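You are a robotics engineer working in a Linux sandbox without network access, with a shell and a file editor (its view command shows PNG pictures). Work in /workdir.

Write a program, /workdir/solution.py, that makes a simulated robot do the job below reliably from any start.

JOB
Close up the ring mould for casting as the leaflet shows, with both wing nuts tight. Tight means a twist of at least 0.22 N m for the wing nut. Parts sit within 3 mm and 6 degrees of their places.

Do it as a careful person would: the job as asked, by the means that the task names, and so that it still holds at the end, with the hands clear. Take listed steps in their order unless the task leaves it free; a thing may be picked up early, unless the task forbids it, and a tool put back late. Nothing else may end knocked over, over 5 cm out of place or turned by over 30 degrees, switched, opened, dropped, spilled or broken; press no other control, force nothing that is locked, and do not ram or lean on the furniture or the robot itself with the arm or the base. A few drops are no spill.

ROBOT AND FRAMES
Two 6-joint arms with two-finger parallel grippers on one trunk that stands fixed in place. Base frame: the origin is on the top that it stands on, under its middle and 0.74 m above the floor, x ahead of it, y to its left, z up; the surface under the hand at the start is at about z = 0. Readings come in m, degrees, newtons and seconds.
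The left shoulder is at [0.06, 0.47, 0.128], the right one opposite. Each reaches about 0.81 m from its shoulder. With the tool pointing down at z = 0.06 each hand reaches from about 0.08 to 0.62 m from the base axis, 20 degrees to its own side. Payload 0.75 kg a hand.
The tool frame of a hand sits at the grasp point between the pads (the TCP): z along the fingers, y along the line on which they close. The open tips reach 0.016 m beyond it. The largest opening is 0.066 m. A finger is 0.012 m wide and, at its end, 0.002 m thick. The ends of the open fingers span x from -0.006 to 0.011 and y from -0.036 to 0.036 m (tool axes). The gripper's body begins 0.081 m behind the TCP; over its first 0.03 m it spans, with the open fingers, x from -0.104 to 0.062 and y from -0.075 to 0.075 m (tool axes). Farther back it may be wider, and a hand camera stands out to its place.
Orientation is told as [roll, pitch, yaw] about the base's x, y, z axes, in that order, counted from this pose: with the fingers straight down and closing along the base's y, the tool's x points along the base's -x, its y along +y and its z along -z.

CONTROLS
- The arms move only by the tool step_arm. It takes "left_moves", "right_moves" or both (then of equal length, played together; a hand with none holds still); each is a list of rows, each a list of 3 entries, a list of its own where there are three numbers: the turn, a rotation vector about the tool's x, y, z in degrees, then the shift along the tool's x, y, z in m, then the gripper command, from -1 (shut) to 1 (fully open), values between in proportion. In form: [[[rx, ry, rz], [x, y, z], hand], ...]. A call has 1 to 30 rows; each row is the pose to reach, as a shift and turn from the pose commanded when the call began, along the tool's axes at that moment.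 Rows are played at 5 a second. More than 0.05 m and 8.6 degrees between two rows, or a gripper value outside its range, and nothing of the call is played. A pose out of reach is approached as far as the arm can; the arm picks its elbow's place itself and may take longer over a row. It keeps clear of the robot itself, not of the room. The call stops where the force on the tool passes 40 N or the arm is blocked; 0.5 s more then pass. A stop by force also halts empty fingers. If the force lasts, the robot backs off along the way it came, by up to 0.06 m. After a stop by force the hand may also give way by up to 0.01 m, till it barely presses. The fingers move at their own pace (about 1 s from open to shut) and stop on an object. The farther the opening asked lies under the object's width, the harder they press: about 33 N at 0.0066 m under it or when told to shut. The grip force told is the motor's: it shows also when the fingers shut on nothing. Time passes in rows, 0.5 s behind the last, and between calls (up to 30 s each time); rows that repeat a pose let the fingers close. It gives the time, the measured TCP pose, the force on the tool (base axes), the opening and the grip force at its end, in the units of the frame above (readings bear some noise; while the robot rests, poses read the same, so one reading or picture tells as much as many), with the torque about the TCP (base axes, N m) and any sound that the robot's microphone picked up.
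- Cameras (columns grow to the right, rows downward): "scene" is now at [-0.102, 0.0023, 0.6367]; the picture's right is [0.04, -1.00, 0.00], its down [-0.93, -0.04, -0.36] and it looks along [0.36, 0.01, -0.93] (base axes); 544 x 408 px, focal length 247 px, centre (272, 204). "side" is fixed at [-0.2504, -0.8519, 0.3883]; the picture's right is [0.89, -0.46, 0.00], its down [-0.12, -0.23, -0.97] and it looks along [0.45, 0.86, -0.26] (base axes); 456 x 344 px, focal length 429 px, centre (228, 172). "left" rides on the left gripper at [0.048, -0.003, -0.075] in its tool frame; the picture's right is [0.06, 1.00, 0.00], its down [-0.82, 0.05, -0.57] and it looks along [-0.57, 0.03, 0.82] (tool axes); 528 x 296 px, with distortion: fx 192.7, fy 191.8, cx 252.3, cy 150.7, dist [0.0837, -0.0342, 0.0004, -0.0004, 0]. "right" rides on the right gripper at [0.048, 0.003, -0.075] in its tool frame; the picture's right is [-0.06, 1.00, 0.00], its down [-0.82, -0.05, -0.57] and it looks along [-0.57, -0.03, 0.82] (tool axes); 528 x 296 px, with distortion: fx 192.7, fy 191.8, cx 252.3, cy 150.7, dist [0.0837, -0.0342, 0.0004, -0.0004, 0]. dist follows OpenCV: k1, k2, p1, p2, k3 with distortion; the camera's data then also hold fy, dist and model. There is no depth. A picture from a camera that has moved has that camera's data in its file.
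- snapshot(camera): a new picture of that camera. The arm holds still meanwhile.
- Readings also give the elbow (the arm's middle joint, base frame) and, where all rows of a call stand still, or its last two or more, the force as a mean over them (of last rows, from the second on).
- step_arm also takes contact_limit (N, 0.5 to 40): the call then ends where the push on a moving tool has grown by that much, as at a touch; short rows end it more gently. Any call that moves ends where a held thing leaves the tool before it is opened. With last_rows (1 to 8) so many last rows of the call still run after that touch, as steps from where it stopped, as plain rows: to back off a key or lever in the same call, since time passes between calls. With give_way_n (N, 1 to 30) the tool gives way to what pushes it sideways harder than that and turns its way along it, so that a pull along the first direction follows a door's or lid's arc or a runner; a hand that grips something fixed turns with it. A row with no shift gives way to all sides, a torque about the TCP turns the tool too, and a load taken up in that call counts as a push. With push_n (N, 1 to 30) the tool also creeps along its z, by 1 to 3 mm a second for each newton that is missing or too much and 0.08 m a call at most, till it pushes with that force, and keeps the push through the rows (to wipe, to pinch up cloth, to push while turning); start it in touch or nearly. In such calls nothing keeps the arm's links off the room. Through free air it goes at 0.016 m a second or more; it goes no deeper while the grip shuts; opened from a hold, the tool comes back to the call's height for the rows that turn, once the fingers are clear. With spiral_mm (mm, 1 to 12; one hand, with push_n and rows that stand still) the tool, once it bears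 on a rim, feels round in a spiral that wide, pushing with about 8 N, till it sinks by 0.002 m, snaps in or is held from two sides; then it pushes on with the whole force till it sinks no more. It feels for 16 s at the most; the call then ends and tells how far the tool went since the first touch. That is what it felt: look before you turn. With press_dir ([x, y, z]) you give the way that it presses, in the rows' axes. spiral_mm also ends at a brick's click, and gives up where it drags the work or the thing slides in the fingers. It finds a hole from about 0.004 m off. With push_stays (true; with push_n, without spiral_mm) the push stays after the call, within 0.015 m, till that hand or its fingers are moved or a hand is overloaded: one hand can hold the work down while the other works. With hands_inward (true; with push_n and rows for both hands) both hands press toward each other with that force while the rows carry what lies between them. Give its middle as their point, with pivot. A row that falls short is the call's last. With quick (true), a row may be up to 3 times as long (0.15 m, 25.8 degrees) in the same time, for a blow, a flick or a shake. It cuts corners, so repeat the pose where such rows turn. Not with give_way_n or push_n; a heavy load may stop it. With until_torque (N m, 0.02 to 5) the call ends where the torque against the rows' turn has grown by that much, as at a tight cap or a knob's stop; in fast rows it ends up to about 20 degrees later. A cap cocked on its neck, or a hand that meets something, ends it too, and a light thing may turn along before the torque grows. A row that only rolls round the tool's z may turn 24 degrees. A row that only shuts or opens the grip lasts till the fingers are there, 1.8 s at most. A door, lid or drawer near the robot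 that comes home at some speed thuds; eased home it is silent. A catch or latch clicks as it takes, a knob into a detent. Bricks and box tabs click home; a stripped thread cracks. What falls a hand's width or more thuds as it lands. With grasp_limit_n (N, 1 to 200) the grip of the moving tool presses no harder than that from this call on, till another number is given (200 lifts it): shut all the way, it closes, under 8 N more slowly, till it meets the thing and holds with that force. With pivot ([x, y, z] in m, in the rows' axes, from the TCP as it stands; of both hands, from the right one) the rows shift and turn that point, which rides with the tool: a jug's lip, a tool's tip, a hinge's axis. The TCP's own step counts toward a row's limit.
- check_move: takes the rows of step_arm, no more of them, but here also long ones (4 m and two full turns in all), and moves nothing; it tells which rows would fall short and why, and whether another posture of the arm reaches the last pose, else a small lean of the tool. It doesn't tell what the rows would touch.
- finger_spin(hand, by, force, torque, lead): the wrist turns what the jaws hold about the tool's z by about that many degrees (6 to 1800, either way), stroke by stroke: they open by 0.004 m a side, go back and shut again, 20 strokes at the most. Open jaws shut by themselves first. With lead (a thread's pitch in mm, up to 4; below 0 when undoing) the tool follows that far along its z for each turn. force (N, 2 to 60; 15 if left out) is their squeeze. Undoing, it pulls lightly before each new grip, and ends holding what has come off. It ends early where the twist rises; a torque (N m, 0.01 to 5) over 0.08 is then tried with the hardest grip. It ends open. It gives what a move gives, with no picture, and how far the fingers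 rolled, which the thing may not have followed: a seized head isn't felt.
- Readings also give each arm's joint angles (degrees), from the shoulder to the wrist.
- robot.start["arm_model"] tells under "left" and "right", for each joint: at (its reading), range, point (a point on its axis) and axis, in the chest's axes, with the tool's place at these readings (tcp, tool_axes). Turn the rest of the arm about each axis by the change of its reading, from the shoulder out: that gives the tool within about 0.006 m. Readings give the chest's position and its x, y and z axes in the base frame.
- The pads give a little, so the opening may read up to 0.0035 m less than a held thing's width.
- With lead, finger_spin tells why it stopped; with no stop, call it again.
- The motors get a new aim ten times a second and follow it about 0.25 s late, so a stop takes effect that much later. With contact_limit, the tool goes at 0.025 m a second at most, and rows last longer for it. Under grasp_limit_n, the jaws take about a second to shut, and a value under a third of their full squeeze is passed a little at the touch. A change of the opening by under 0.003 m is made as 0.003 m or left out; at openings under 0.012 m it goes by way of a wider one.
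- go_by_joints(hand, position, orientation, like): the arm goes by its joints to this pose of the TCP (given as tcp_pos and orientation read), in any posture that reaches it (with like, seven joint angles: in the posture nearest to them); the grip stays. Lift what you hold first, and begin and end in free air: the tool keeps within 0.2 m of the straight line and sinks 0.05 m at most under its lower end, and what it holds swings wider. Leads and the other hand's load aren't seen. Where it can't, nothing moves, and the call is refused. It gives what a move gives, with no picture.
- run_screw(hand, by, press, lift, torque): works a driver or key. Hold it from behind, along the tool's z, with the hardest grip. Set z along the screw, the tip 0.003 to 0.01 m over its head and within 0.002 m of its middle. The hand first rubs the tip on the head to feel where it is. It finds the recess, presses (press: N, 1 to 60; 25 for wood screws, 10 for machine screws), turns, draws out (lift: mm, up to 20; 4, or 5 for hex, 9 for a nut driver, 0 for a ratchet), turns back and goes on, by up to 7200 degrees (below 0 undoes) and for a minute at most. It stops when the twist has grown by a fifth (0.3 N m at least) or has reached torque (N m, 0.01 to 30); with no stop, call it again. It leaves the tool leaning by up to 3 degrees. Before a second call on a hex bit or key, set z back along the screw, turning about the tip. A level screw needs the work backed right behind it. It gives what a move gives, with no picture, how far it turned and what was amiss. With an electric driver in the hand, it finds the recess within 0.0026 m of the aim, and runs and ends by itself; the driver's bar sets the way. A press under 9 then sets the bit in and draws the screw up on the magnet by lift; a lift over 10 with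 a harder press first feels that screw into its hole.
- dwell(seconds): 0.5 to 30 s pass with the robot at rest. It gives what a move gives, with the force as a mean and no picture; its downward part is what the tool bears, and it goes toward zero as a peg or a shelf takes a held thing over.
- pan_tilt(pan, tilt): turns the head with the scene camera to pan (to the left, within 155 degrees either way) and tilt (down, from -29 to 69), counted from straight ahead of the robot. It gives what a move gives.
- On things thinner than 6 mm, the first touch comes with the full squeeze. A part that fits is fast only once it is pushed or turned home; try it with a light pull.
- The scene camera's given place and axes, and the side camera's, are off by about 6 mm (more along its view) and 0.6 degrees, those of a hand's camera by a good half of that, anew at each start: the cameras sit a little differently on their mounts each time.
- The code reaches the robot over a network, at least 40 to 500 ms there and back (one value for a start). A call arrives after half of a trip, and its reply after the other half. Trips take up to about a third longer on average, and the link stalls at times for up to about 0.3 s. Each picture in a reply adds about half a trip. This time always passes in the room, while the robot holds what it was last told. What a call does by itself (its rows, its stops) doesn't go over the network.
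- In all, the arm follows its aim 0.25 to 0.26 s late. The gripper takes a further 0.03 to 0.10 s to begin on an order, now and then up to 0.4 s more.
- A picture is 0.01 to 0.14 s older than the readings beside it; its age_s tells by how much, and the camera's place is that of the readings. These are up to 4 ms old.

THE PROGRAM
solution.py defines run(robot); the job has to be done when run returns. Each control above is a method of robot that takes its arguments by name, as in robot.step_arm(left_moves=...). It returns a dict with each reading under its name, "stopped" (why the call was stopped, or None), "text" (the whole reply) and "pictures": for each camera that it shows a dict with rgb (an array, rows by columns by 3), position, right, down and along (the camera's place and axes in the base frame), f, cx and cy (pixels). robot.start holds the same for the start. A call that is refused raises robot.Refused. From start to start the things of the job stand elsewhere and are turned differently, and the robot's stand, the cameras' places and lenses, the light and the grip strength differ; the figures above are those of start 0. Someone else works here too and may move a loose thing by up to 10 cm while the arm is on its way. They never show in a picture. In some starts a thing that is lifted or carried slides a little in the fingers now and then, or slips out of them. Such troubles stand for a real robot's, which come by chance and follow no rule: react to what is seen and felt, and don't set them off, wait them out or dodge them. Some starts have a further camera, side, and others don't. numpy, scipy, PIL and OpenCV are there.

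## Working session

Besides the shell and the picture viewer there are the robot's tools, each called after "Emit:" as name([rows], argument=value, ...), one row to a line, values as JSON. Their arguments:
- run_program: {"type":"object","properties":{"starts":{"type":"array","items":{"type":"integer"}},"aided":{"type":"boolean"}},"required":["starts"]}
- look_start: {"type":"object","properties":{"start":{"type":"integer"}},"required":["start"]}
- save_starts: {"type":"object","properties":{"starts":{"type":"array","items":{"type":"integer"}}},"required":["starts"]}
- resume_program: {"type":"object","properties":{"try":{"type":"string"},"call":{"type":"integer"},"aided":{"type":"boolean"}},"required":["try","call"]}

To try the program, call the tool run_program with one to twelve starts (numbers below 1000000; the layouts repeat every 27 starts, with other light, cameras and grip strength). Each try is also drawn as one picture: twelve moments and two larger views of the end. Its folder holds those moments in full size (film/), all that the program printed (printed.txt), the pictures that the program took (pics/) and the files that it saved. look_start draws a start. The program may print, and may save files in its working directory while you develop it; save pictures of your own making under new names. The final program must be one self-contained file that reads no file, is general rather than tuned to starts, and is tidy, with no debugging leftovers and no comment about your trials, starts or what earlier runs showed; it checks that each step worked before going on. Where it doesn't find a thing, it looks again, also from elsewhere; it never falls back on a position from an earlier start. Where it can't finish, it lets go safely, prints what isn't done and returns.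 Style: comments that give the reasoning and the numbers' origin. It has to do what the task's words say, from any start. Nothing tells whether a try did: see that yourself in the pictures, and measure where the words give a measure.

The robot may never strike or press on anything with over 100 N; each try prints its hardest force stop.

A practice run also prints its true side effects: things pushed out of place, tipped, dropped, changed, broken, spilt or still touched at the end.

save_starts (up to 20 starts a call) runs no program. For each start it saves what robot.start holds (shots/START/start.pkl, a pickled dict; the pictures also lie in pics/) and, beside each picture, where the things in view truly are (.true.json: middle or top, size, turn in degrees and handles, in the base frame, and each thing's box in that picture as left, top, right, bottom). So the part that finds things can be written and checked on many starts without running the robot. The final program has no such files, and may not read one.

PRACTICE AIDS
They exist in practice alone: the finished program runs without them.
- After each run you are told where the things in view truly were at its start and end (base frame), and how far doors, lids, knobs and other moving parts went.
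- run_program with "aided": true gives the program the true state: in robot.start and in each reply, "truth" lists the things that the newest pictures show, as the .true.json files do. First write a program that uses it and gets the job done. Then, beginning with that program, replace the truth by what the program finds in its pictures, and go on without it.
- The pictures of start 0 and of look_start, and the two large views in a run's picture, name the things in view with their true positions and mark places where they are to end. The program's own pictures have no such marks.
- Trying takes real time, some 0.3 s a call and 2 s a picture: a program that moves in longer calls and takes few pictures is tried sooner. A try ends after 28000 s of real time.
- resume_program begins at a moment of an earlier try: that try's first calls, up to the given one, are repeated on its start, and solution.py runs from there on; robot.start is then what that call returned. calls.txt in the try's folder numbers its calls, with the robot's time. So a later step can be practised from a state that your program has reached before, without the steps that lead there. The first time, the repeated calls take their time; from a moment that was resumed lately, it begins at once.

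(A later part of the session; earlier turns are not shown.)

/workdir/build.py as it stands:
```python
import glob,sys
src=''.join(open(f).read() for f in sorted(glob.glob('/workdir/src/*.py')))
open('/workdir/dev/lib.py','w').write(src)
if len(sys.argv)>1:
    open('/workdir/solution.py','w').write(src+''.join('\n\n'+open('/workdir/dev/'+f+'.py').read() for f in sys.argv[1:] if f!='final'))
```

```bash
cd /workdir; cat src/70_bench.py src/75_planning.py
```

```text
# ---------------------------------------------------------------- the bench


class Hitch(Exception):
    """Something didn't work as planned."""


GROUND = lattice(np.arange(-0.08, 0.5, 0.025), np.arange(-0.55, 0.58, 0.025), [0.015])  # where a part may lie
POST_FOOT = Shape(POST, [circle(0, 0, z, 50, 40) for z in (0, 40)])
SURE = 0.7  # the mark of a part that needs no second look


def shown_ground(view, camera, hiders):
    """How well (0 to 0.9) the view's lens would show a part at each place of GROUND from this pose."""
    points = carry(inverse(camera), GROUND)
    worth = np.clip((0.42 - norm(points, axis=1)) / 0.14, 0, 0.9) * (points[:, 2] > 0.05)
    for step in (X, Y, -X, -Y):
        worth *= view.shows(view.project(points + 0.018 * step))
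    shown = np.flatnonzero(worth)
    for solid in hiders:
        worth[shown[solid.hides(GROUND[shown], camera[:3, 3], 5 * MM)]] = 0
    return worth


def near(place, reach):
    """For each place of GROUND a weight that falls off with the distance from this place."""
    return np.exp(-0.5 * (norm(GROUND[:, :2] - place[:2], axis=1) / reach) ** 2)


class Bench:
    """What is known of the table, and the moves and looks that keep it known. One arm works at a time."""

    def __init__(self, robot):
        self.robot = robot
        self.arms = [Arm(robot, side) for side in ("right", "left")]
        self.mould = None
        self.others, self.loose, self.fitted = [], [], []
        self.held, self.carrier = None, None  # a thing whose pose is in the frame of a tool, and that tool's arm
        self.pictures, self.guesses, self.earlier = [], [], []
        self.vantages = []
        self.last_place = np.zeros(3)  # where to look first for something that is missing
        self.lost = 0  # how many parts the last survey left unaccounted for

    # ---- moving

    def fixtures(self):
        lower_half = [] if self.mould is None else LOWER_HALF.moved(self.mould).solids
        return POST + FEET + lower_half + solids_of(self.others + self.fitted)

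    def obstacles(self, but=None):
        return self.fixtures() + solids_of([thing for thing in self.loose if thing is not but])

    def outline(self, arm):
        """Points on the arm's hand and on what it holds, in the tool's frame."""
        points = hand_points(max(arm.opening, arm.width))
        if self.held and arm is self.carrier:
            points = np.vstack([points, carry(self.held.frame, self.held.kind.skin)])
        return points

    def travel(self, arm, goal):
        path = route(arm, goal, self.outline(arm), self.obstacles())
        if path is None:
            raise Hitch(f"the {arm.side} arm has no free way")
        if arm.follow(path):
            arm.take_aim()
            raise Hitch(f"the {arm.side} arm was stopped on its way")
        # The robot shortens a row that it finds too tight, and counts the next call from there.
        if norm(arm.tool[:3, 3] - goal[:3, 3]) > 6 * MM:
            arm.take_aim()
            arm.move(goal)

    def park(self, arm):
        goal = hand_pose(arm.chain.shoulder * [1, 1, 0] + [0.2, 0, 0.25])
        if norm(arm.tool[:3, 3] - goal[:3, 3]) > 0.03:
            self.travel(arm, goal)

    def go(self, arm, goal):
        for other in self.arms:
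            if other is not arm:
                self.park(other)
        self.travel(arm, goal)

    # ---- getting ready

    def get_ready(self):
        for arm in self.arms:
            # Nothing is known of the table yet, so the hand is drawn toward its shoulder before it swings.
            arm.take_aim()
            foot = arm.chain.shoulder * [1, 1, 0]
            out = arm.tool[:3, 3] * [1, 1, 0] - foot
            arm.move(hand_pose(foot + 0.22 * out / norm(out) + 0.25 * Z, np.degrees(np.arctan2(out[1], out[0]))), rest=0)
            self.park(arm)
        if not any(self.overview(pan) for pan in (0, 20, -20)):
            raise Hitch("the mould's lower half wasn't found")
        self.last_place = self.mould[:3, 3]
        for arm in self.arms:
            self.calibrate(arm)

    def overview(self, pan):
        """Finds the lower half and the other large things in a picture from the head."""
        self.robot.pan_tilt(pan=pan, tilt=69)
        view = View(self.robot.snapshot(camera="scene")["pictures"]["scene"])
        # The camera's given pose is off by a centimetre on the table; the foot of its own post shows by how much.
        trials = [shift(x, y) for x, y in lattice(around(0.03, 0.002), around(0.03, 0.002))]
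        post = locate(view, view.camera, POST_FOOT, np.eye(4), leeway(0.01, 0.01, 10, 0.1), trials, spread=1)
        if post.share > 0.45:
            view.camera = inverse(post.frame) @ view.camera
        # The lower half is bolted down square to the robot, where both arms reach it.
        ahead = shift(0.18, 0, MOULD_TOP)
        trials = [shift(x, y) @ ahead @ turn(Z, yaw) for x, y, yaw in lattice(*[around(0.1, 0.004)] * 2, around(3, 3))]
        fit = locate(view, view.camera, LOWER_HALF, ahead, leeway(0.01, 2, 50, 0.1), trials, spread=1)
        if fit.share < 0.4:
            return False
        self.mould, self.others = fit.frame, []
        colours = Colours(view, self.fixtures() + [s for arm in self.arms for s in arm_solids(arm, True)], fine=1.0)
        kinds = OTHERS + [UPPER_HALF]
        things = best_of([thing for kind in kinds for thing in colours.guesses(kind)], {kind: kind.count for kind in kinds})
        for thing in things:
            thing.frame = close_fit(view, thing, leeway(0.01, 3, 8, 0.1)).frame
        self.others = [thing for thing in things if thing.kind in OTHERS]
        self.loose = self.earlier = [thing for thing in things if thing.kind in PARTS]
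        return True

    def calibrate(self, arm):
        """Lets the arm see the mould from postures that tell its joints' errors apart."""
        side, views = np.sign(arm.chain.shoulder[1]), []
        for x, y, z, yaw, pitch in ((40, 200, 120, -90, -15), (40, 30, 130, -20, 10), (20, 0, 100, 70, 0), (0, 50, 80, -90, 0),
                                    (0, 100, 110, -45, 0), (30, -20, 100, 20, -10)):
            if len(arm.sightings) < 4:
                self.go(arm, hand_pose(self.mould[:3, 3] + np.array([x, y * side, z]) * MM, yaw * side, pitch))
                views.append(self.sight_mould(arm))
        if len(arm.sightings) < 3:
            raise Hitch(f"the {arm.side} hand's camera doesn't make out the mould")
        for view in views:
            view.camera = arm.links(view.angles)[-1] @ arm.lens
            self.take_in(arm, view)
        tools = np.array([hand_pose((x, y, 0.17), yaw)
                          for x, y, yaw in lattice(np.arange(0, 0.37, 0.06), around(0.54, 0.06), range(0, 360, 45))])
        solids = self.fixtures()
        usable = comfort(arm, tools, tools, WIDEST, solids) > -2.6
        usable &= norm(tools[:, :2, 3] - arm.chain.shoulder[:2], axis=1) > 0.18
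        self.vantages += [(arm, tool, shown_ground(views[0], tool @ arm.lens, solids)) for tool in tools[usable]]

    # ---- looking

    def sight_mould(self, arm):
        """Takes a picture, and corrects the arm's idea of its place by where the mould shows in it."""
        view = arm.look()
        halves = sum((thing.kind.shape for thing in self.fitted if thing.kind is UPPER_HALF), LOWER_HALF)
        hiders = solids_of([thing for thing in self.fitted if thing.kind is not UPPER_HALF])
        if self.held:
            hiders += [solid.moved(arm.tool) for solid in self.held.solids]
        doubt, is_new = arm.doubt_at(view, self.mould), len(arm.sightings) < 2
        trials = trials_near(self.mould, 2 * doubt, 5000 if is_new else 500)
        fit = locate(view, view.camera, halves, self.mould, doubt, trials, spread=3 if is_new else 2, hiders=hiders)
        if fit.share > 0.5:
            arm.learn(view, self.mould, fit)
        return view

    def wanted(self):
        """How many of each part ought to lie on the table."""
        return {kind: kind.count - sum(thing.kind is kind for thing in self.fitted) for kind in PARTS}

    def look_afresh(self):
        """Forgets the pictures, since things may have been moved. What they showed still counts a little."""
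        self.pictures, self.guesses, self.earlier = [], [], self.loose

    def take_in(self, arm, view):
        """Brings the list of loose parts up to date with a hand's picture."""
        robot = [solid for other in self.arms for solid in arm_solids(other, other is not arm)]
        colours, wanted = Colours(view, self.fixtures() + robot), self.wanted()
        self.pictures.append(colours)
        fresh = [thing for kind in PARTS if wanted[kind] for thing in colours.guesses(kind)]
        self.guesses = distinct([weighed(thing, self.pictures, self.loose, 0.3, 0.25) for thing in self.guesses + fresh])
        known = [weighed(thing, self.pictures, self.loose, thing.mark, 0.5) for thing in self.earlier]
        self.loose = best_of(self.guesses + known, wanted)

    def missing(self):
        return sum(self.wanted().values()) - sum(thing.mark > SURE for thing in self.loose)

    def survey(self, kind):
        """Looks over the table till the parts are accounted for. One that stays lost waits for its kind's turn."""
        need = 0.05 + near(self.last_place, 0.15)
        for colours in self.pictures:
            need *= 1 - 0.7 * shown_ground(colours.view, colours.view.camera, self.fixtures())
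        for _ in range(16):
            if self.missing() <= self.lost and any(thing.kind is kind and thing.mark > SURE for thing in self.loose):
                break
            unsure = sum(near(thing.middle, 0.02) for thing in self.loose if thing.mark <= SURE)
            # A vantage near a hand counts a little more, which saves ways.
            arm, tool, worth = max(self.vantages, key=lambda v: v[2] @ (need * (1 + 10 * unsure))
                                   / (1 + norm(v[1][:3, 3] - v[0].tool[:3, 3])))
            need *= 1 - worth
            arm.opening = WIDEST
            self.go(arm, tool)
            self.take_in(arm, arm.look())
        self.lost = self.missing()

    def strays(self, kind):
        """Where the survey's pictures show the edges of such a part, the likeliest first.

        The colours tell a part from the mat only. One that was dropped may lie on the mould, or be
        seen against the robot's post or the floor.
        """
        solids = self.fixtures() + solids_of([thing for thing in self.loose if thing.mark > SURE])
        spots = lattice(np.arange(AREA[0, 0], 0.5, 3 * MM), np.arange(*AREA[:, 1], 3 * MM), [0.0])
        on_mould = LOWER_HALF.solids[0].moved(self.mould).distance(spots + 0.01 * Z) < 0
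        spots[on_mould, 2] = self.mould[2, 3] + (0 if self.wanted()[UPPER_HALF] else PLATE)
        things = []
        for rest in kind.rests:
            middles = spots + Thing(kind, rest.frame, rest).middle
            things += outlines(kind, rest, spots[np.min([solid.distance(middles) for solid in solids], 0) > 2 * MM], self.pictures)

        def best_first(things, cost):
            return sorted(things, key=lambda thing: cost * norm(thing.middle - self.last_place) - thing.mark)

        things = best_first(things, 0.3)[:12]
        for thing in things:
            thing.mark = np.mean([close_fit(colours.view, thing, leeway(0.05, 5, 2, 0.3), colours.hiders).share
                                  for colours in self.pictures if colours.sees(thing.middle[None])[0]])
        return best_first([thing for thing in things if thing.mark > 0.5], 1)

    def dropped_half(self):
        """The upper half as the survey's pictures show it, or None. It is so large that it seldom lands on the bare mat."""
        pictures = [Colours(colours.view, solids_of(self.others)) for colours in self.pictures
                    if norm(colours.view.camera[:2, 3] - self.last_place[:2]) < 0.3]
        # The lower half has much the same outline.
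        block = LOWER_HALF.solids[0].moved(self.mould)
        things = [thing for thing in propped(UPPER_HALF, self.last_place, pictures)
                  if thing.mark > 0.6 and block.distance(thing.frame[:3, 3]) > 0]
        return max(things, key=lambda thing: thing.mark, default=None)


# ---------------------------------------------------------------- which hand takes what, and how


class Seat(NamedTuple):
    frame: np.ndarray  # of the part when it is home
    depth: float  # how far above that it meets the seat's rim; 0 for a place on the table


class Plan(NamedTuple):
    mark: float
    arm: Arm
    grip: Grip
    opening: float
    thing: Thing
    like: np.ndarray  # which of the thing's like poses the grip is counted in
    seat: Seat


BACK = shift(z=-45 * MM)  # from a grip to where the hand looks at it; the tips then clear the tallest part
HOVER = 15 * MM  # a carried part halts so far above its seat's rim
RELEASE = 8 * MM  # the fingers open by so much to let go
SPOTS = lattice(np.arange(0.02, 0.37, 0.02), around(0.34, 0.02))  # where a part may be put down


def off_the_table(tools):
    """The tool poses, raised by up to 2 mm where the finger tips would scrape the table."""
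    raised = np.array(tools)
    raised[:, 2, 3] += np.clip(0.5 * MM - lowest(raised, hand_points(10 * MM)), 0, 2 * MM)
    return raised


def places_at(spots, rest):
    """The ways to turn a part that has this rest at these spots on the table."""
    return [Seat(spot @ turn(Z, yaw) @ rest.frame, 0) for spot in spots for yaw in range(0, 360, 30)]


def best_seat(arm, hold, width, seats, solids):
    """The seat at which a hand that holds a part so has the most room, and its mark."""
    # A part that is to lie on its side may as well lie on the opposite one.
    seats = seats + [seat._replace(frame=seat.frame @ turn(Z, 180)) for seat in seats if seat.frame[2, 2] < 0.5]
    tools = np.array([shift(z=2 * MM) @ seat.frame @ inverse(hold) for seat in seats])
    lifts = np.array([shift(z=seat.depth + HOVER) for seat in seats])
    marks = comfort(arm, tools, lifts @ tools, width + RELEASE, solids)
    return seats[marks.argmax()], marks.max()


class Planner(Bench):
    """Chooses the arm and the grip that suit both the place where a part lies and the one where it goes."""

    def __init__(self, robot):
        super().__init__(robot)
        self.failed = []  # arm and tool pose of each grip that went wrong since the last part was fitted
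        self.refuted = []  # and the things that a close look didn't bear out

    def has_failed(self, arm, tools):
        """For each tool pose, whether this arm has just failed within 20 mm and 20 degrees of it."""
        failed = np.zeros(len(tools), bool)
        for tool in (tool for other, tool in self.failed if other is arm):
            gaps = np.array([gap_between(tool, other) for other in tools])
            failed |= (norm(gaps[:, :3], axis=1) < np.radians(20)) & (norm(gaps[:, 3:], axis=1) < 0.02)
        return failed

    def plan(self, things, seats):
        """The arm, the grip, the thing and the seat that leave the most room, or None."""
        kind, best = things[0].kind, None
        around_seats = self.obstacles(things[0] if len(things) == 1 else None)
        for grip, arm in itertools.product([grip for grip in kind.grips if grip.seats or not seats[0].depth], self.arms):
            if best and best.mark > -4.5 - grip.cost:  # no pair of poses is more comfortable than that
                break
            seat, seat_mark = best_seat(arm, inverse(grip.tool), grip.width, seats, around_seats)
            if seat_mark == -np.inf:
                continue
            # Fingers that open wide forgive more, but need more room.
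            for thing, (play, cost) in itertools.product(things, ((14 * MM, 0), (8 * MM, 2))):
                tools = off_the_table(thing.frame @ kind.likes @ grip.tool)
                picks = comfort(arm, tools, tools @ BACK, grip.width + play, self.obstacles(thing))
                picks[self.has_failed(arm, tools)] = -np.inf
                mark = picks.max() + seat_mark - grip.cost - cost
                if mark > (best.mark if best else -np.inf):
                    best = Plan(mark, arm, grip, grip.width + play, thing, kind.likes[picks.argmax()], seat)
        return best

    def free_spots(self, kind, but=None):
        """Places on the table that have room for such a part and for the fingers, the best first."""
        spots = np.array([shift(x, y) for x, y in SPOTS])
        room = clearance(spots, np.zeros((1, 3)), self.obstacles(but), 1.0) - kind.rests[0].size / 2
        # More than 45 mm is of no use; near the mould both arms reach best.
        marks = np.minimum(room, 0.045) - 0.1 * norm(SPOTS - self.mould[:2, 3], axis=1)
        chosen = []
        for index in np.argsort(-marks):
            if room[index] > 0.02 and all(norm(spots[index] - other) > 0.05 for other in chosen):
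                chosen.append(spots[index])
        return chosen[:12]

    def stopover(self, thing, seats):
        """A plan that puts the thing down where a hand can take it on to a seat, or None. It is the best of four."""
        kind, found = thing.kind, []
        for spot, rest in itertools.product(self.free_spots(kind, thing), dict.fromkeys([kind.rests[0], thing.rest])):
            places = places_at([spot], rest)
            if len(found) == 4 or not self.plan([thing], places):
                continue
            onward = [self.plan([Thing(kind, place.frame, rest)], seats) for place in places]
            marks = np.array([plan.mark if plan else -np.inf for plan in onward])
            places = [place for place, mark in zip(places, marks) if mark > marks.max() - 2]
            if places and (plan := self.plan([thing], places)):
                found.append(plan._replace(mark=plan.mark + marks.max()))
        return max(found, key=lambda plan: plan.mark, default=None)

    def clearing(self, thing):
        """A plan that takes away a neighbour that crowds the thing, or else takes the thing to open ground; or None."""
        def gap(other):
            return min(solid.distance(thing.middle) for solid in other.solids)

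        crowd = sorted((other for other in self.loose if other is not thing and gap(other) < 0.07), key=gap)
        for other in crowd + [thing]:
            spots = [spot for spot in self.free_spots(other.kind) if norm(spot[:3, 3] - thing.middle) > 0.1]
            if spots and (plan := self.plan([other], places_at(spots[:4], other.rest))):
                return plan
        return None

    def candidates(self, kind):
        """The parts of this kind that are worth going for. If none shows on the mat, the likeliest stray."""
        def is_new(thing):
            return not any(thing.is_much_like(other) for other in self.refuted)

        if kind is UPPER_HALF and self.pictures and (half := self.dropped_half()):
            self.loose = [other for other in self.loose if other.kind is not kind] + [half]
            return [half]
        things = [thing for thing in self.loose if thing.kind is kind and (thing.mark > SURE or is_new(thing))]
        if things:
            return things
        for thing in filter(is_new, self.strays(kind)):
            if self.plan([thing], places_at(self.free_spots(kind)[:4], thing.rest)):
                self.loose = [other for other in self.loose if other.mark > SURE or not other.overlaps(thing)] + [thing]
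                return [thing]
        raise Hitch(f"no {kind.name} was found")

    def choose(self, kind, seats):
        """The next move that brings a part of this kind nearer to one of these seats."""
        things = self.candidates(kind)
        spun = [seat._replace(frame=seat.frame @ spin) for seat in seats for spin in kind.spins]
        plans = itertools.chain([self.plan(things, spun)], (self.stopover(thing, spun) for thing in things),
                                map(self.clearing, things))
        plan = next(filter(None, plans), None)
        if plan is None:
            self.failed = []  # with no other way left, those grips get another chance
            raise Hitch(f"no hand can take a {kind.name} to its seat")
        return plan
```

```bash
cd /workdir; cat src/80_job.py
```

```text
# ---------------------------------------------------------------- taking parts to their seats


class Step(NamedTuple):
    kind: Kind
    places: list  # on the mould (mm)
    rim: float  # the height of the part's foot above the lower half's top face as it meets the seat (mm)
    home: float  # and when it is home
    proof: float  # a close picture's score lies above this with the part in the seat, and below it without


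# The leaflet's order. A nut counts as home when it stands on the first turn of its thread.
STEPS = [Step(PIN, DOWEL_HOLES, 0, -12, 0.42), Step(CORE, POCKETS, -2.7, -12, 0.85), Step(UPPER_HALF, [(0, 0)], 24.5, 0, 0.85),
         Step(BUSH, [(0, 0)], 34, 20, 0.85), Step(WASHER, STUDS, 24.5, 13, 0.85), Step(NUT, STUDS, 26.5, 24, 0.6)]
STEP_OF = {step.kind: step for step in STEPS}

STROKE = (-90, 90)  # the last joint's angles before and after half a turn of a nut
STUD_TOP = Shape([], [circle(0, 0, 24.6, 2.95, 24)])  # the flat end inside its chamfer
# The seats' chamfers catch a part from 1 to 1.5 mm off, so these aims cover twice that.
AIMS = [shift(x * MM, y * MM) for x, y in ((0, 0), (0, 0), (1.3, 0), (-1.3, 0), (0, 1.3), (0, -1.3))]


def between_pads(hold, pivot, slide):
    """Covariance of the twist of a held part that may have pivoted (degrees) and slid (mm) between the pads."""
    across = adjoint(inverse(hold) @ PAD)
    return across @ np.diag(np.r_[np.radians([0.6, pivot, 0.6]), np.array([slide, 0.25, slide]) * MM] ** 2) @ across.T


class Fitter(Planner):
    """Picks parts up and puts them down, and checks each move by its readings and pictures."""

    # ---- picking up

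    def find_again(self, arm, thing):
        """The thing as a close picture shows it, which also shows whether its neighbours are still the same."""
        view = arm.look()
        self.look_afresh()
        self.take_in(arm, view)
        again = next(filter(thing.is_much_like, self.loose), None) if thing.lies_level else None
        self.loose = [other for other in self.loose if other is not again and not other.overlaps(thing)]
        doubt = leeway(0.05, 4 if len(thing.rest.yaws) > 1 else 0.01, 3, 0.3) if thing.lies_level else leeway(1.5, 2, 3, 2)
        fit = close_fit(view, again or thing, doubt + arm.doubt_at(view, thing.spot), self.obstacles())
        # Where the colours don't bear it out, the edges have to be beyond doubt.
        if fit.share < (0.4 if again else 0.65):
            self.refuted.append(thing)
            raise Hitch(f"the {thing.kind.name} isn't where it was")
        # Of the poses that look the same, the one that the plan was made for.
        frame = min(fit.frame @ thing.kind.likes, key=lambda frame: norm(gap_between(thing.frame, frame)[:3]))
        self.loose.append(Thing(thing.kind, frame, thing.rest, (again or thing).mark))
        return self.loose[-1]

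    def reach_in(self, arm, tool):
        """Brings the open fingers to their grip in short steps, and tells whether nothing stood in their way."""
        for back in (30, 22, 14, 7, 0):
            goal = tool @ shift(z=-back * MM)
            stopped = arm.move(goal, 0.006, rest=1)
            if stopped or (goal[:3, 3] - arm.tool[:3, 3]) @ tool[:3, 2] > 4 * MM:
                return False
        return True

    def pick(self, plan):
        arm, kind = plan.arm, plan.thing.kind
        self.last_place = plan.thing.middle
        arm.opening = plan.opening
        planned = plan.thing.frame @ plan.like @ plan.grip.tool
        try:
            self.go(arm, planned @ BACK)
        except Hitch:
            self.failed.append((arm, planned))
            raise
        thing = self.find_again(arm, plan.thing)
        # The picture shows where the thing is; that it lies level is better known than seen.
        spot = thing.frame @ plan.like
        lying = plan.thing.frame @ plan.like
        level = nudged(lying, gap_between(lying, spot) * [0, 0, 1, 1, 1, 0])
        tools = off_the_table([level @ plan.grip.tool])
        if comfort(arm, tools, tools @ BACK, plan.opening, self.obstacles(thing))[0] == -np.inf:
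            self.failed.append((arm, tools[0]))
            raise Hitch(f"there is no room for the fingers at the {kind.name}")
        tool = spot @ inverse(level) @ tools[0]
        # The pads give, so that the opening reads up to 3.5 mm less than the part's width.
        gripped = self.reach_in(arm, tool) and -4 * MM < arm.set_opening(0) - plan.grip.width < 2 * MM
        self.loose.remove(thing)
        self.look_afresh()
        if not gripped:
            arm.set_opening(plan.opening)
            arm.move(tool @ BACK, 0.01)
            self.failed.append((arm, tool))
            raise Hitch(f"the fingers missed the {kind.name}")
        # The fingers have pushed the part to their middle.
        hold = inverse(arm.tool) @ spot
        hold[1, 3] -= carry(hold @ plan.grip.tool, PAD[:3, 3])[1]
        self.held, self.carrier = Thing(kind, hold), arm
        self.note_hold(arm, MM if thing.rest is kind.rests[0] else 3 * MM)  # the ends of a fallen part show poorly
        arm.move(shift(z=0.04) @ arm.tool, 0.01)
        self.check_hold(arm)

    def check_hold(self, arm):
        """Fingers that are told to shut close on nothing once the part has left them."""
        if arm.reply["stopped"]:
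            arm.take_aim()
            arm.set_opening(0)
        if arm.width < 3 * MM:
            kind, self.held, self.last_place = self.held.kind, None, arm.tool[:3, 3]
            raise Hitch(f"the {kind.name} slipped out of the fingers")

    def slid_holds(self, arm, view, way, slides):
        """The held part's poses in the hand had it slid so far this way (base axes), and how each fits the picture."""
        kind, hold = self.held.kind, self.held.frame
        holds = inverse(arm.tool) @ np.array([pose(slide * way) for slide in slides]) @ arm.tool @ hold
        return holds, view.rate(inverse(arm.lens) @ holds, kind.shape.seen_from(carry(inverse(hold), arm.lens[:3, 3])))

    def note_hold(self, arm, doubt):
        """Looks at the gripped part before it is lifted.

        One picture can't tell a shift along the pads from a shift in height. Now the height is known,
        so the picture settles the former; whatever changes later is the latter.
        """
        way, slides = np.cross(arm.tool[:3, 1], Z), around(8 * MM, 0.25 * MM)
        holds, marks = self.slid_holds(arm, arm.look(), way / norm(way), slides)
        self.held.frame = holds[np.argmax(marks - 0.025 * (slides / doubt) ** 2)]

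    def measure_slide(self, arm, view):
        """Corrects the held part's pose in the hand if its weight, or a thread, has drawn it down."""
        slides = np.arange(-1, 12.1, 0.25) * MM
        holds, marks = self.slid_holds(arm, view, -Z, slides)
        # The light on the chamfers changes, which passes for a slide of a millimetre or two.
        far = slides > 2.4 * MM
        if marks[far].max() > marks[slides < 1.1 * MM].max() + 0.05:
            self.held.frame = holds[far][marks[far].argmax()]

    def measure_tilt(self, arm, view):
        """Corrects the held part's pose if it sits askew in the hand. Only the two largest parts show that."""
        kind, hold = self.held.kind, self.held.frame

        def fit_within(pivot, slide, count, **options):
            doubt = between_pads(hold, pivot, slide)
            return locate(view, arm.lens, kind.shape, hold, doubt, trials_near(hold, doubt, count), **options)

        if kind is UPPER_HALF:
            self.held.frame = fit_within(1.5, 0.7, 200).frame
        elif kind is BUSH:  # its few edges are believed only where they leave no doubt
            close, free = fit_within(0.5, 0.3, 50, spread=1, keep=5), fit_within(4, 1.5, 1500, spread=1, keep=5)
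            if free.share >= max(0.9, close.share + 0.2):
                self.held.frame = free.frame

    # ---- putting down

    def above(self, seat, height):
        """The tool's pose that has the held part so high above its seat."""
        return shift(z=height) @ seat.frame @ inverse(self.held.frame)

    def offset(self, arm, seat):
        """From the seat to the held part's foot."""
        return (arm.tool @ self.held.frame)[:3, 3] - seat.frame[:3, 3]

    def aim_at_stud(self, arm, seat):
        """The seat moved to where the stud shows. The upper half, which the arm goes by now, has play on its pins."""
        self.go(arm, self.above(seat, seat.depth + 0.05))
        view = self.sight_mould(arm)
        stud = pose([*seat.frame[:2, 3], self.mould[2, 3]])
        trials = [shift(x, y) @ stud for x, y in lattice(*[around(1.2 * MM, 0.2 * MM)] * 2)]
        fit = locate(view, view.camera, STUD_TOP, stud, leeway(0.01, 0.01, 0.6, 0.01), trials, spread=1,
                     hiders=[solid.moved(arm.tool) for solid in self.held.solids])
        gap = fit.frame[:2, 3] - stud[:2, 3]
        return seat._replace(frame=shift(*gap) @ seat.frame) if fit.share > 0.55 and norm(gap) < 1.6 * MM else seat

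    def line_up(self, arm, seat):
        """Brings the part down to just above the rim. The joints trail the same in steps of the same way."""
        for attempt in range(3):
            for height in (HOVER / MM, 9, 5, 2)[not attempt:]:
                arm.move(self.above(seat, seat.depth + height * MM), 0.004, rest=1)
            if norm(self.offset(arm, seat)[:2]) < 0.8 * MM:
                return

    def lower(self, arm, seat):
        """Lets the part sink in small steps, and tells whether it got home.

        The arm is a spring of about 2 N a mm, and parts slide in the fingers from 10 N on: so the
        command never gets more than 4.5 mm ahead. A part on its seat's rim is at least 7 mm above home.
        """
        for height in np.linspace(seat.depth, -1.5 * MM, int(seat.depth / (2 * MM)) + 2):
            arm.sink(self.above(seat, height), free=False)
            self.check_hold(arm)
            if self.offset(arm, seat)[2] - height > 2.5 * MM:
                break
        return self.offset(arm, seat)[2] < 4.5 * MM

    def insert(self, arm, seat):
        """Gets the held part home, aiming a little to each side in turn if the rim stops it. Returns its place."""
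        for attempt, aim in enumerate(AIMS):
            self.check_hold(arm)
            view = self.sight_mould(arm)
            if not attempt:  # later on, a part that the rim has tilted would pass for one that has slid
                self.measure_slide(arm, view)
            self.measure_tilt(arm, view)
            aimed = seat._replace(frame=aim @ seat.frame)
            self.line_up(arm, aimed)
            if self.lower(arm, aimed) and (self.held.kind is not NUT or self.start_thread(arm, aimed)):
                return seat._replace(frame=pose(seat.frame[:3, 3], turn(Z, heading(arm.tool @ self.held.frame))[:3, :3]))
            arm.move(self.above(seat, seat.depth + HOVER), 0.004, free=False)
        raise Hitch(f"the {self.held.kind.name} doesn't go into its seat")

    def start_thread(self, arm, seat):
        """Gives the nut half a turn, and tells whether the thread then holds it against a light pull."""
        arm.roll(180, until_torque=0.3)
        rolled = arm.tool
        arm.move(shift(z=5 * MM) @ rolled, free=False)
        self.check_hold(arm)
        self.measure_slide(arm, arm.look())
        holds = self.offset(arm, seat)[2] < 2.5 * MM
        if holds:
            arm.move(rolled, free=False)
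        return holds

    def let_go(self, arm):
        arm.move(arm.tool, rest=1, free=False)  # takes the strain out of the arm, which would jerk the part
        arm.set_opening(min(arm.width + RELEASE, WIDEST))
        self.held = None
        arm.move(arm.tool @ BACK, 0.008)

    def fit(self, arm, seat):
        """Puts the held part into its seat on the mould."""
        kind = self.held.kind
        if kind is WASHER:
            seat = self.aim_at_stud(arm, seat)
        if kind is NUT:  # any turn will do for it, so the wrist takes the one from which it can roll on
            spin = heading(rolled_to(arm, self.above(seat, 0), STROKE[0]) @ self.held.frame)
            seat = seat._replace(frame=pose(seat.frame[:3, 3]) @ turn(Z, spin))
        self.go(arm, self.above(seat, seat.depth + HOVER))
        try:
            home = self.insert(arm, seat)
        except Hitch:
            if self.held:
                raise
            home = seat  # it has slipped out right here, and may well have dropped in
        self.let_go(arm)
        self.last_place, self.failed, self.refuted = seat.frame[:3, 3], [], []
        self.fitted.append(Thing(kind, home.frame if kind is NUT else seat.frame))
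        if not self.check_seat(arm, self.fitted[-1]):
            self.fitted.pop()
            raise Hitch(f"the {kind.name} doesn't show in its seat")

    def set_down(self, arm, seat):
        """Puts the held part on the table."""
        kind = self.held.kind
        self.go(arm, self.above(seat, HOVER))
        self.check_hold(arm)
        self.measure_slide(arm, arm.look())
        self.line_up(arm, seat)
        self.lower(arm, seat)
        self.let_go(arm)
        self.loose.append(at_rest(kind, seat.frame))
        self.look_afresh()

    def fit_of(self, arm, thing, doubt):
        """How a fitted part shows in a new picture."""
        view = self.sight_mould(arm)
        hiders = LOWER_HALF.moved(self.mould).solids + solids_of([other for other in self.fitted if other is not thing])
        return locate(view, view.camera, thing.kind.shape, thing.frame, doubt, trials_near(thing.frame, doubt, 200),
                      spread=1, hiders=hiders)

    def check_seat(self, arm, thing):
        """Whether the part shows in its seat, if need be from another side."""
        for spin in (0, 70, -70):
            if spin:
                arm.opening = WIDEST
                self.go(arm, rolled_to(arm, hand_pose(thing.middle + 0.07 * Z), spin))
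            fit = self.fit_of(arm, thing, leeway(0.5, 4 if thing.kind is NUT else 1, 0.5, 0.7))
            if fit.share + fit.mark > STEP_OF[thing.kind].proof:
                return True
        return False
```

```bash
cd /workdir; cat src/85_nuts.py src/90_run.py; cat dev/hooks.py dev/m1.py dev/rec.py
```

```text
# ---------------------------------------------------------------- the whole job

PITCH = 1.25 * MM  # M8
NUT_DOWN = 17.5 * MM  # the height of a tight nut's foot above the lower half's top face
SNUG = 0.15  # N m; a free nut takes next to none, and the wrist's friction reads as 0.05
TIGHT = 0.5  # N m as read: twice what is asked, since the reading is noisy; the fingers are pried open from 0.75
CLEAR_OF_WINGS = 52 * MM  # the wings span 41 mm


class Job(Fitter):
    """Works through the leaflet."""

    def __init__(self, robot):
        super().__init__(robot)
        self.tight = []

    def open_seats(self, step):
        seats = [Seat(self.mould @ shift(x * MM, y * MM, step.home * MM), (step.rim - step.home) * MM) for x, y in step.places]
        for thing in self.fitted:
            here = [norm(thing.frame[:2, 3] - seat.frame[:2, 3]) < 0.01 for seat in seats]
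            if thing.kind is step.kind:
                seats = [seat for seat, taken in zip(seats, here) if not taken]
            elif thing.kind is WASHER:  # it has shown where its stud is
                seats = [seat._replace(frame=pose([*thing.frame[:2, 3], seat.frame[2, 3]])) if under else seat
                         for seat, under in zip(seats, here)]
        return seats

    def do(self, step):
        """One step of the leaflet. After a hitch the part is looked for and taken anew."""
        trouble = None
        for _ in range(2 * step.kind.count + 8):
            try:
                self.free_hand()
                self.survey(step.kind)
                plan = self.choose(step.kind, self.open_seats(step))
                self.pick(plan)
                (self.fit if plan.seat.depth else self.set_down)(plan.arm, plan.seat)
            except Hitch as hitch:
                trouble = hitch
            if not self.open_seats(step):
                return
        raise trouble or Hitch(f"no hand got a {step.kind.name} to its seat")

    def free_hand(self):
        """If a hitch has left a part in the fingers, puts it down on the table."""
        if not self.held:
            return
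        arm, kind = self.carrier, self.held.kind
        self.check_hold(arm)
        solids = self.obstacles()
        for rest in kind.rests:
            options = [best_seat(arm, self.held.frame, arm.width, places_at([spot], rest), solids)
                       for spot in self.free_spots(kind)]
            for place, mark in sorted(options, key=lambda option: -option[1]):
                if mark > -np.inf and route(arm, self.above(place, HOVER), self.outline(arm), solids) is not None:
                    return self.set_down(arm, place)
        raise Hitch(f"there is no place to put the {kind.name} down")

    # ---- the wing nuts

    def turning_pose(self, arm, nut):
        """The tool on the nut's axis and across the flats of its hub, in the wrist's roll that leaves most of a stroke."""
        tools = [nut.frame @ spin @ pose((TURNING.tool[2, 3] + 0.5 * MM) * Z, TURNING.tool[:3, :3]) for spin in NUT.spins]
        return min(tools, key=lambda tool: abs(np.degrees(arm.solve(tool)[5]) - STROKE[0] - 40))

    def take_nut(self, arm, nut):
        """Looks how the nut stands on its stud, and puts the open fingers round it."""
        arm.opening = 30 * MM
        self.go(arm, self.turning_pose(arm, nut) @ BACK)
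        fit = self.fit_of(arm, nut, leeway(0.3, 10, 0.3, 1))
        if fit.share + fit.mark < STEP_OF[NUT].proof:
            raise Hitch("a wing nut doesn't show on its stud")
        nut.frame = pose([*nut.frame[:2, 3], fit.frame[2, 3]]) @ turn(Z, heading(fit.frame))
        if not self.reach_in(arm, self.turning_pose(arm, nut)):
            arm.move(arm.tool @ BACK, 0.008)
            raise Hitch("the fingers don't get round a wing nut")

    def turn_nut(self, arm, nut, degrees, **options):
        """Rolls the wrist, and keeps track of the nut that goes with it."""
        before = arm.angles[5]
        stopped = arm.roll(degrees, **options)
        turned = np.degrees(arm.angles[5] - before)
        nut.frame = nut.frame @ turn(Z, -turned)
        nut.frame[2, 3] = max(nut.frame[2, 3] - PITCH * turned / 360, self.mould[2, 3] + NUT_DOWN)
        return stopped

    def run_down(self, arm, nut):
        """Turns the nut in half turns till it meets the washer. The thread has five and a half turns."""
        for _ in range(16):
            # The strokes shake the joints loose from their friction, so the command allows for the sag alone.
            arm.command([arm.aim_for(arm.solve(self.turning_pose(arm, nut)))])
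            if abs(arm.set_opening(0) - TURNING.width) > 3 * MM:
                return False
            if self.turn_nut(arm, nut, STROKE[1] - np.degrees(arm.angles[5]), pace=15, until_torque=SNUG):
                return True
            arm.set_opening(CLEAR_OF_WINGS)
            arm.roll(STROKE[0] - STROKE[1])
        return False

    def draw_tight(self, arm, nut):
        """Goes on in small steps till the twist is there; it grows by about 0.02 N m a degree."""
        for _ in range(16):
            self.turn_nut(arm, nut, 4)
            if arm.reads("torque")[2] > TIGHT:
                return True
        return False

    def tighten(self, nut):
        arm = max(self.arms, key=lambda arm: arm.chain.room(arm.solve(self.turning_pose(arm, nut) @ BACK)))
        for _ in range(4):
            try:
                self.take_nut(arm, nut)
            except Hitch:
                continue
            is_tight = self.run_down(arm, nut) and self.draw_tight(arm, nut)
            arm.set_opening(CLEAR_OF_WINGS)
            arm.move(arm.tool @ BACK, 0.008)
            arm.take_aim()
            # A nut that jams on its way down gives the same twist, but stands too high.
            fit = self.fit_of(arm, nut, leeway(0.3, 10, 0.3, 1))
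            if is_tight and fit.frame[2, 3] < self.mould[2, 3] + NUT_DOWN + 2 * MM:
                self.tight.append(nut)
                return
        raise Hitch("a wing nut doesn't get tight")

    # ---- from start to end

    def work(self):
        self.get_ready()
        for step in STEPS:
            self.do(step)
        for nut in self.fitted[-NUT.count:]:
            self.tighten(nut)

    def put_straight_down(self):
        """Lowers the held part where it is, till it or the hand is about to bear on something, and lets go."""
        arm = self.carrier
        tools = np.array([shift(z=-drop) @ arm.tool for drop in np.arange(0, arm.tool[2, 3], MM)])
        points = self.outline(arm)
        is_free = np.minimum(clearance(tools, points, self.obstacles()), lowest(tools, points)) > MM
        arm.move(tools[is_free.argmin()], 0.006)
        self.let_go(arm)

    def clear_away(self):
        """Leaves the hands empty and away from the work."""
        try:
            self.free_hand()
        except Hitch:
            if self.held:
                self.put_straight_down()
        for arm in self.arms:
            self.park(arm)

    def not_done(self):
        missing = [f"{count} x {kind.name} not fitted" for kind, count in self.wanted().items() if count]
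        return missing + [f"{NUT.count - len(self.tight)} x wing nut not tight"] * (len(self.tight) < NUT.count)


def run(robot):
    job = Job(robot)
    for stage in (job.work, job.clear_away):
        try:
            stage()
        except (Hitch, robot.Refused) as trouble:
            print(f"Stopped: {trouble}.")
    print("Not done: " + ", ".join(job.not_done()) + "." if job.not_done() else "The mould is closed and both wing nuts are tight.")
LAST={}
_locate=locate
def locate(view,camera,shape,prior,*a,**k):
    f=_locate(view,camera,shape,prior,*a,**k);LAST.update(view=view,fit=f,prior=prior,camera=camera.copy());LAST['all']=LAST.get('all',[])[-3:]+[f];return f
def short(t): return '%s%s(%.0f,%.0f)%.2f'%(t.kind.name.split()[-1][:4],'' if t.rest is t.kind.rests[0] else 'L',*t.middle[:2]*1e3,t.mark)
def fitlog(): f=LAST['fit'];return '%s sh %.2f mk %.2f'%(dm(gap_between(LAST['prior'],f.frame)),f.share,f.mark)
hook(Bench,'overview',after=lambda r,b,j,pan:log('overview',r,j.mould is not None and (j.mould[:3,3]*1e3,heading(j.mould)),[short(t) for t in j.others+j.loose]))
def a_sight(r,b,j,arm): log('  sight',arm.side,fitlog());keep('mould',r,LAST['camera'],LAST['fit'].frame,[plain(t) for t in j.fitted],plain(j.held),arm.lens,ROBOT.truth,j.mould)
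hook(Bench,'sight_mould',after=a_sight)
def a_take(r,b,j,arm,view):
    log('  take_in',arm.side,arm.tool[:3,3],'%d/%d'%(len(j.loose),sum(j.wanted().values())),'%.1fs'%(time.process_time()-b),[short(t) for t in j.loose if t.mark<=SURE or (ROBOT.truth and 0)])
    keep('take',view,[plain(t) for t in j.loose],[plain(t) for t in j.fitted+j.others],ROBOT.truth,j.mould,[(s.frame,s.half,s.is_round) for o in j.arms for s in arm_solids(o,o is not arm)])
hook(Bench,'take_in',lambda *a:time.process_time(),a_take)
hook(Bench,'travel')
hook(Bench,'strays',lambda *a:time.process_time(),lambda r,b,j,k:log('STRAYS',[short(t)+tr(j,k,t.frame) for t in r],'%.0fs'%(time.process_time()-b)))
hook(Bench,'survey',lambda j,*a:ROBOT.n,lambda r,b,j,*a:(b!=ROBOT.n and log('surveyed',[short(t) for t in j.loose]),j.held or checkpoint(j)))
def a_plan(r,b,j,kind,seats):
    log('PLAN',kind.name,r and '%s %.1f lean %.0f cost %.1f open %.0f %s -> %s%s'%(r.arm.side,r.mark,angle_between(r.grip.tool[:3,2],-Z),r.grip.cost,r.opening*1e3,short(r.thing),r.seat.frame[:3,3]*1e3,'' if r.seat.depth else ' STOPOVER'),'%.1fs'%(time.process_time()-b),'call',ROBOT.n)
hook(Planner,'choose',lambda *a,**k:time.process_time(),a_plan)
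def a_again(r,b,j,arm,thing): log('  again',fitlog(),'from plan',dm(gap_between(thing.frame,r.frame)),tr(j,r.kind,r.frame))
hook(Fitter,'find_again',after=a_again)
hook(Fitter,'reach_in',after=lambda r,b,j,arm,tool:log('  reached' if r else '  REACH BLOCKED',err(arm,tool),arm.reads('contact_force')))
hook(Fitter,'pick',after=lambda r,b,j,p:log('  picked',p.arm.width,p.arm.reads('gripper_force'),'hold',dm(gap_between(inverse(p.grip.tool),j.held.frame))))
hook(Fitter,'check_hold')
def a_hold(r,b,j,arm,view,*a):
    log('  hold',dm(gap_between(arm.tool@b,arm.tool@j.held.frame)),arm.width,tr(j,j.held.kind,arm.tool@j.held.frame))
    keep('held',view,arm.lens,plain(j.held),b,arm.tool,ROBOT.truth,j.mould,None)
hook(Fitter,'measure_slide',lambda j,*a:j.held.frame.copy(),a_hold)
hook(Fitter,'measure_tilt',lambda j,*a:j.held.frame.copy(),lambda r,b,j,arm,view:log('  tilt',dm(gap_between(arm.tool@b,arm.tool@j.held.frame)),tr(j,j.held.kind,arm.tool@j.held.frame)))
hook(Fitter,'aim_at_stud',after=lambda r,b,j,arm,seat:log('  stud',fitlog(),(r.frame-seat.frame)[:2,3]*1e3))
hook(Fitter,'line_up',lambda *a:ROBOT.n,lambda r,b,j,arm,seat:log('  lined',ROBOT.n-b,j.offset(arm,seat)*1e3-[0,0,seat.depth*1e3]))
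hook(Fitter,'lower',after=lambda r,b,j,arm,seat,*a:log('  lowered' if r else '  BLOCKED',j.offset(arm,seat)*1e3,arm.reads('contact_force')))
hook(Fitter,'start_thread',after=lambda r,b,j,arm,seat:log('  thread' if r else '  NO THREAD',j.offset(arm,seat)*1e3,arm.reads('contact_force'),arm.width,np.degrees(arm.angles[5])))
hook(Fitter,'insert');hook(Fitter,'fit');hook(Fitter,'set_down',after=lambda *a:log('  set down'))
def a_fit(r,b,j,arm,thing,doubt):
    log('  seat',fitlog(),tr(j,thing.kind,thing.frame),'t',ROBOT.t);keep('seat',LAST['view'],thing.kind.name,thing.frame,r.frame,ROBOT.truth,j.mould)
hook(Fitter,'fit_of',after=a_fit)
hook(Job,'do');hook(Job,'free_hand');hook(Job,'take_nut')
def a_turn(r,b,j,arm,nut,deg,**k):
    log('  turn %.0f j6 %.0f'%(deg,np.degrees(arm.angles[5])),'w',arm.width,'off',(arm.tool[:3,3]-nut.frame[:3,3])*1e3,'z %.1f'%((nut.frame[2,3]-j.mould[2,3])*1e3),'F',arm.reads('contact_force'),'Tz',arm.reads('torque')[2],'n',ROBOT.n)
hook(Job,'turn_nut',after=a_turn)
hook(Job,'tighten',lambda j,nut:checkpoint(j,'tighten'),lambda r,b,j,nut:log('TIGHT',ROBOT.t))
hook(Fitter,'note_hold',lambda j,*a:j.held.frame.copy(),lambda r,b,j,arm,d:log('  noted',dm(gap_between(arm.tool@b,arm.tool@j.held.frame))[3:],tr(j,j.held.kind,arm.tool@j.held.frame)))
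hook(Bench,'dropped_half',lambda *a:time.process_time(),lambda r,b,j:log('  DROPPED HALF',r and (short(r),'tilt %.1f z %.1f'%(angle_between(r.frame[:3,2],Z),r.frame[2,3]*1e3),tr(j,r.kind,r.frame)),len(j.pictures),'%.0fs'%(time.process_time()-b)))
def main(robot): real_run(robot)
import pickle,time,traceback,os
np.set_printoptions(precision=2,suppress=True,linewidth=170)
KINDS={'dowel pin':PIN,'slot core':CORE,'upper mould half':UPPER_HALF,'pouring bush':BUSH,'thick washer':WASHER,'wing nut':NUT}
class Rec:
    """dev: records calls and replies"""
    def __init__(s,robot): s.r=robot;s.start=robot.start;s.Refused=robot.Refused;s.L=[];s.truth=robot.start.get('truth');s.n=0;s.t=0
    def __getattr__(s,n):
        def f(**k):
            try: r=getattr(s.r,n)(**k)
            except s.Refused as e: s.L.append((n,k,str(e)));log('REFUSED',n,e);raise
            s.n+=1;s.t=r.get('t',s.t);s.L.append((n,k,{a:b for a,b in r.items() if a!='pictures'}));s.truth=r.get('truth',s.truth)
            if r.get('stopped'): log('STOPPED',n,r['stopped'])
            for key in r:
                if 'sound' in key or 'heard' in key: log('SOUND',key,r[key])
            return r
        return f
    def save(s): pickle.dump((dict(s.start),s.L),open('log.pkl','wb'))
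LOG=open('log.txt','w');ROBOT=None
def log(*a): print(*a,file=LOG,flush=True)
def dm(t): return np.r_[np.degrees(t[:3]),t[3:]*1e3]
def err(arm,goal): return dm(gap_between(goal,arm.tool))
import gzip
KEEP=open('keep.pkl','wb')
def keep(tag,*a): pickle.dump((tag,)+tuple(slim(x) for x in a),KEEP);KEEP.flush()
def slim(x):
    if isinstance(x,View): return x.__dict__|{'_evidence':{},'rgb':x.rgb.astype(np.uint8),'blind':np.packbits(x.blind>0.5)}
    return x
def W(job):
    m=job.mould[:3,3];return pose([min((0.146,0.196),key=lambda x:abs(x-m[0])),min((-.05,0,.05),key=lambda x:abs(x-m[1])),MOULD_TOP])@inverse(job.mould)
def tr(job,kind,frame):
    """truth of the nearest such thing: offset of its middle from my estimate (mm), tilt"""
    c=carry(W(job)@frame,Z*kind.height/2)
    T=[t for t in ROBOT.truth or [] if KINDS.get(t['name']) is kind]
    if not T: return 'T-'
    t=min(T,key=lambda t:norm(np.array(t['centre'])-c))
    return 'T%s tilt %s yaw %s'%(np.round((np.array(t['centre'])-c)*1e3,1),t['tilt'],t['yaw'])
def plain(t): return None if t is None else (t.kind.name,t.frame,t.kind.rests.index(t.rest),t.mark)
def unplain(p):
    if p is None: return None
    k={k.name:k for k in PARTS+OTHERS}[p[0]];return Thing(k,p[1],k.rests[p[2]],p[3])
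def state(job):
    return dict(n=ROBOT.n,start=dict(job.robot.start),mould=job.mould,held=plain(job.held),last=job.last_place,
        lists={k:[plain(t) for t in getattr(job,k)] for k in('others','loose','fitted')},
        arms=[{k:(v.copy() if isinstance(v,np.ndarray) else list(v) if isinstance(v,list) else v) for k,v in a.__dict__.items() if k not in('robot','chain','reply')}|{'reply':{k:v for k,v in a.reply.items() if k!='pictures'}} for a in job.arms],
        vantages=[(job.arms.index(a),t,w.astype(np.float16)) for a,t,w in job.vantages])
def checkpoint(job,tag=''):
    log('CHECKPOINT',ROBOT.n,'t',ROBOT.t,tag);os.makedirs('cp',exist_ok=True);pickle.dump(state(job),open('cp/%d.pkl'%ROBOT.n,'wb'))
def restore(robot,path):
    S=pickle.load(open(path,'rb'));robot.start=S['start'];robot.n=S['n'];job=Job(robot);job.mould=S['mould'];job.held=unplain(S['held']);job.last_place=S['last']
    for k,v in S['lists'].items(): setattr(job,k,[unplain(p) for p in v])
    for a,d in zip(job.arms,S['arms']): a.__dict__.update(d)
    job.vantages=[(job.arms[i],t,w.astype(float)) for i,t,w in S['vantages']];job.look_afresh()
    return job
def hook(cls,name,before=None,after=None):
    f=getattr(cls,name)
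    def g(*a,**k):
        b=before(*a,**k) if before else None
        try: r=f(*a,**k)
        except Hitch as e:
            if not getattr(e,'told',0): log('HITCH in',name,':',e,'t',ROBOT.t,'call',ROBOT.n);e.told=1
            raise
        if after: after(r,b,*a,**k)
        return r
    setattr(cls,name,g)
real_run=run
def run(robot):
    global ROBOT
    r=ROBOT=Rec(robot);t0=time.time()
    try: main(r)
    except Exception: log(traceback.format_exc());print(traceback.format_exc()[-400:])
    finally:
        import resource;log('END t',r.t,'calls',r.n,'real',round(time.time()-t0),'cpu',round(time.process_time()),'MB',resource.getrusage(resource.RUSAGE_SELF).ru_maxrss//1024)
        r.save()
```

```bash
cd /workdir; python3 build.py rec hooks m1; python3 -c "import ast;ast.parse(open('solution.py').read())"
```

```text
(no output)
```

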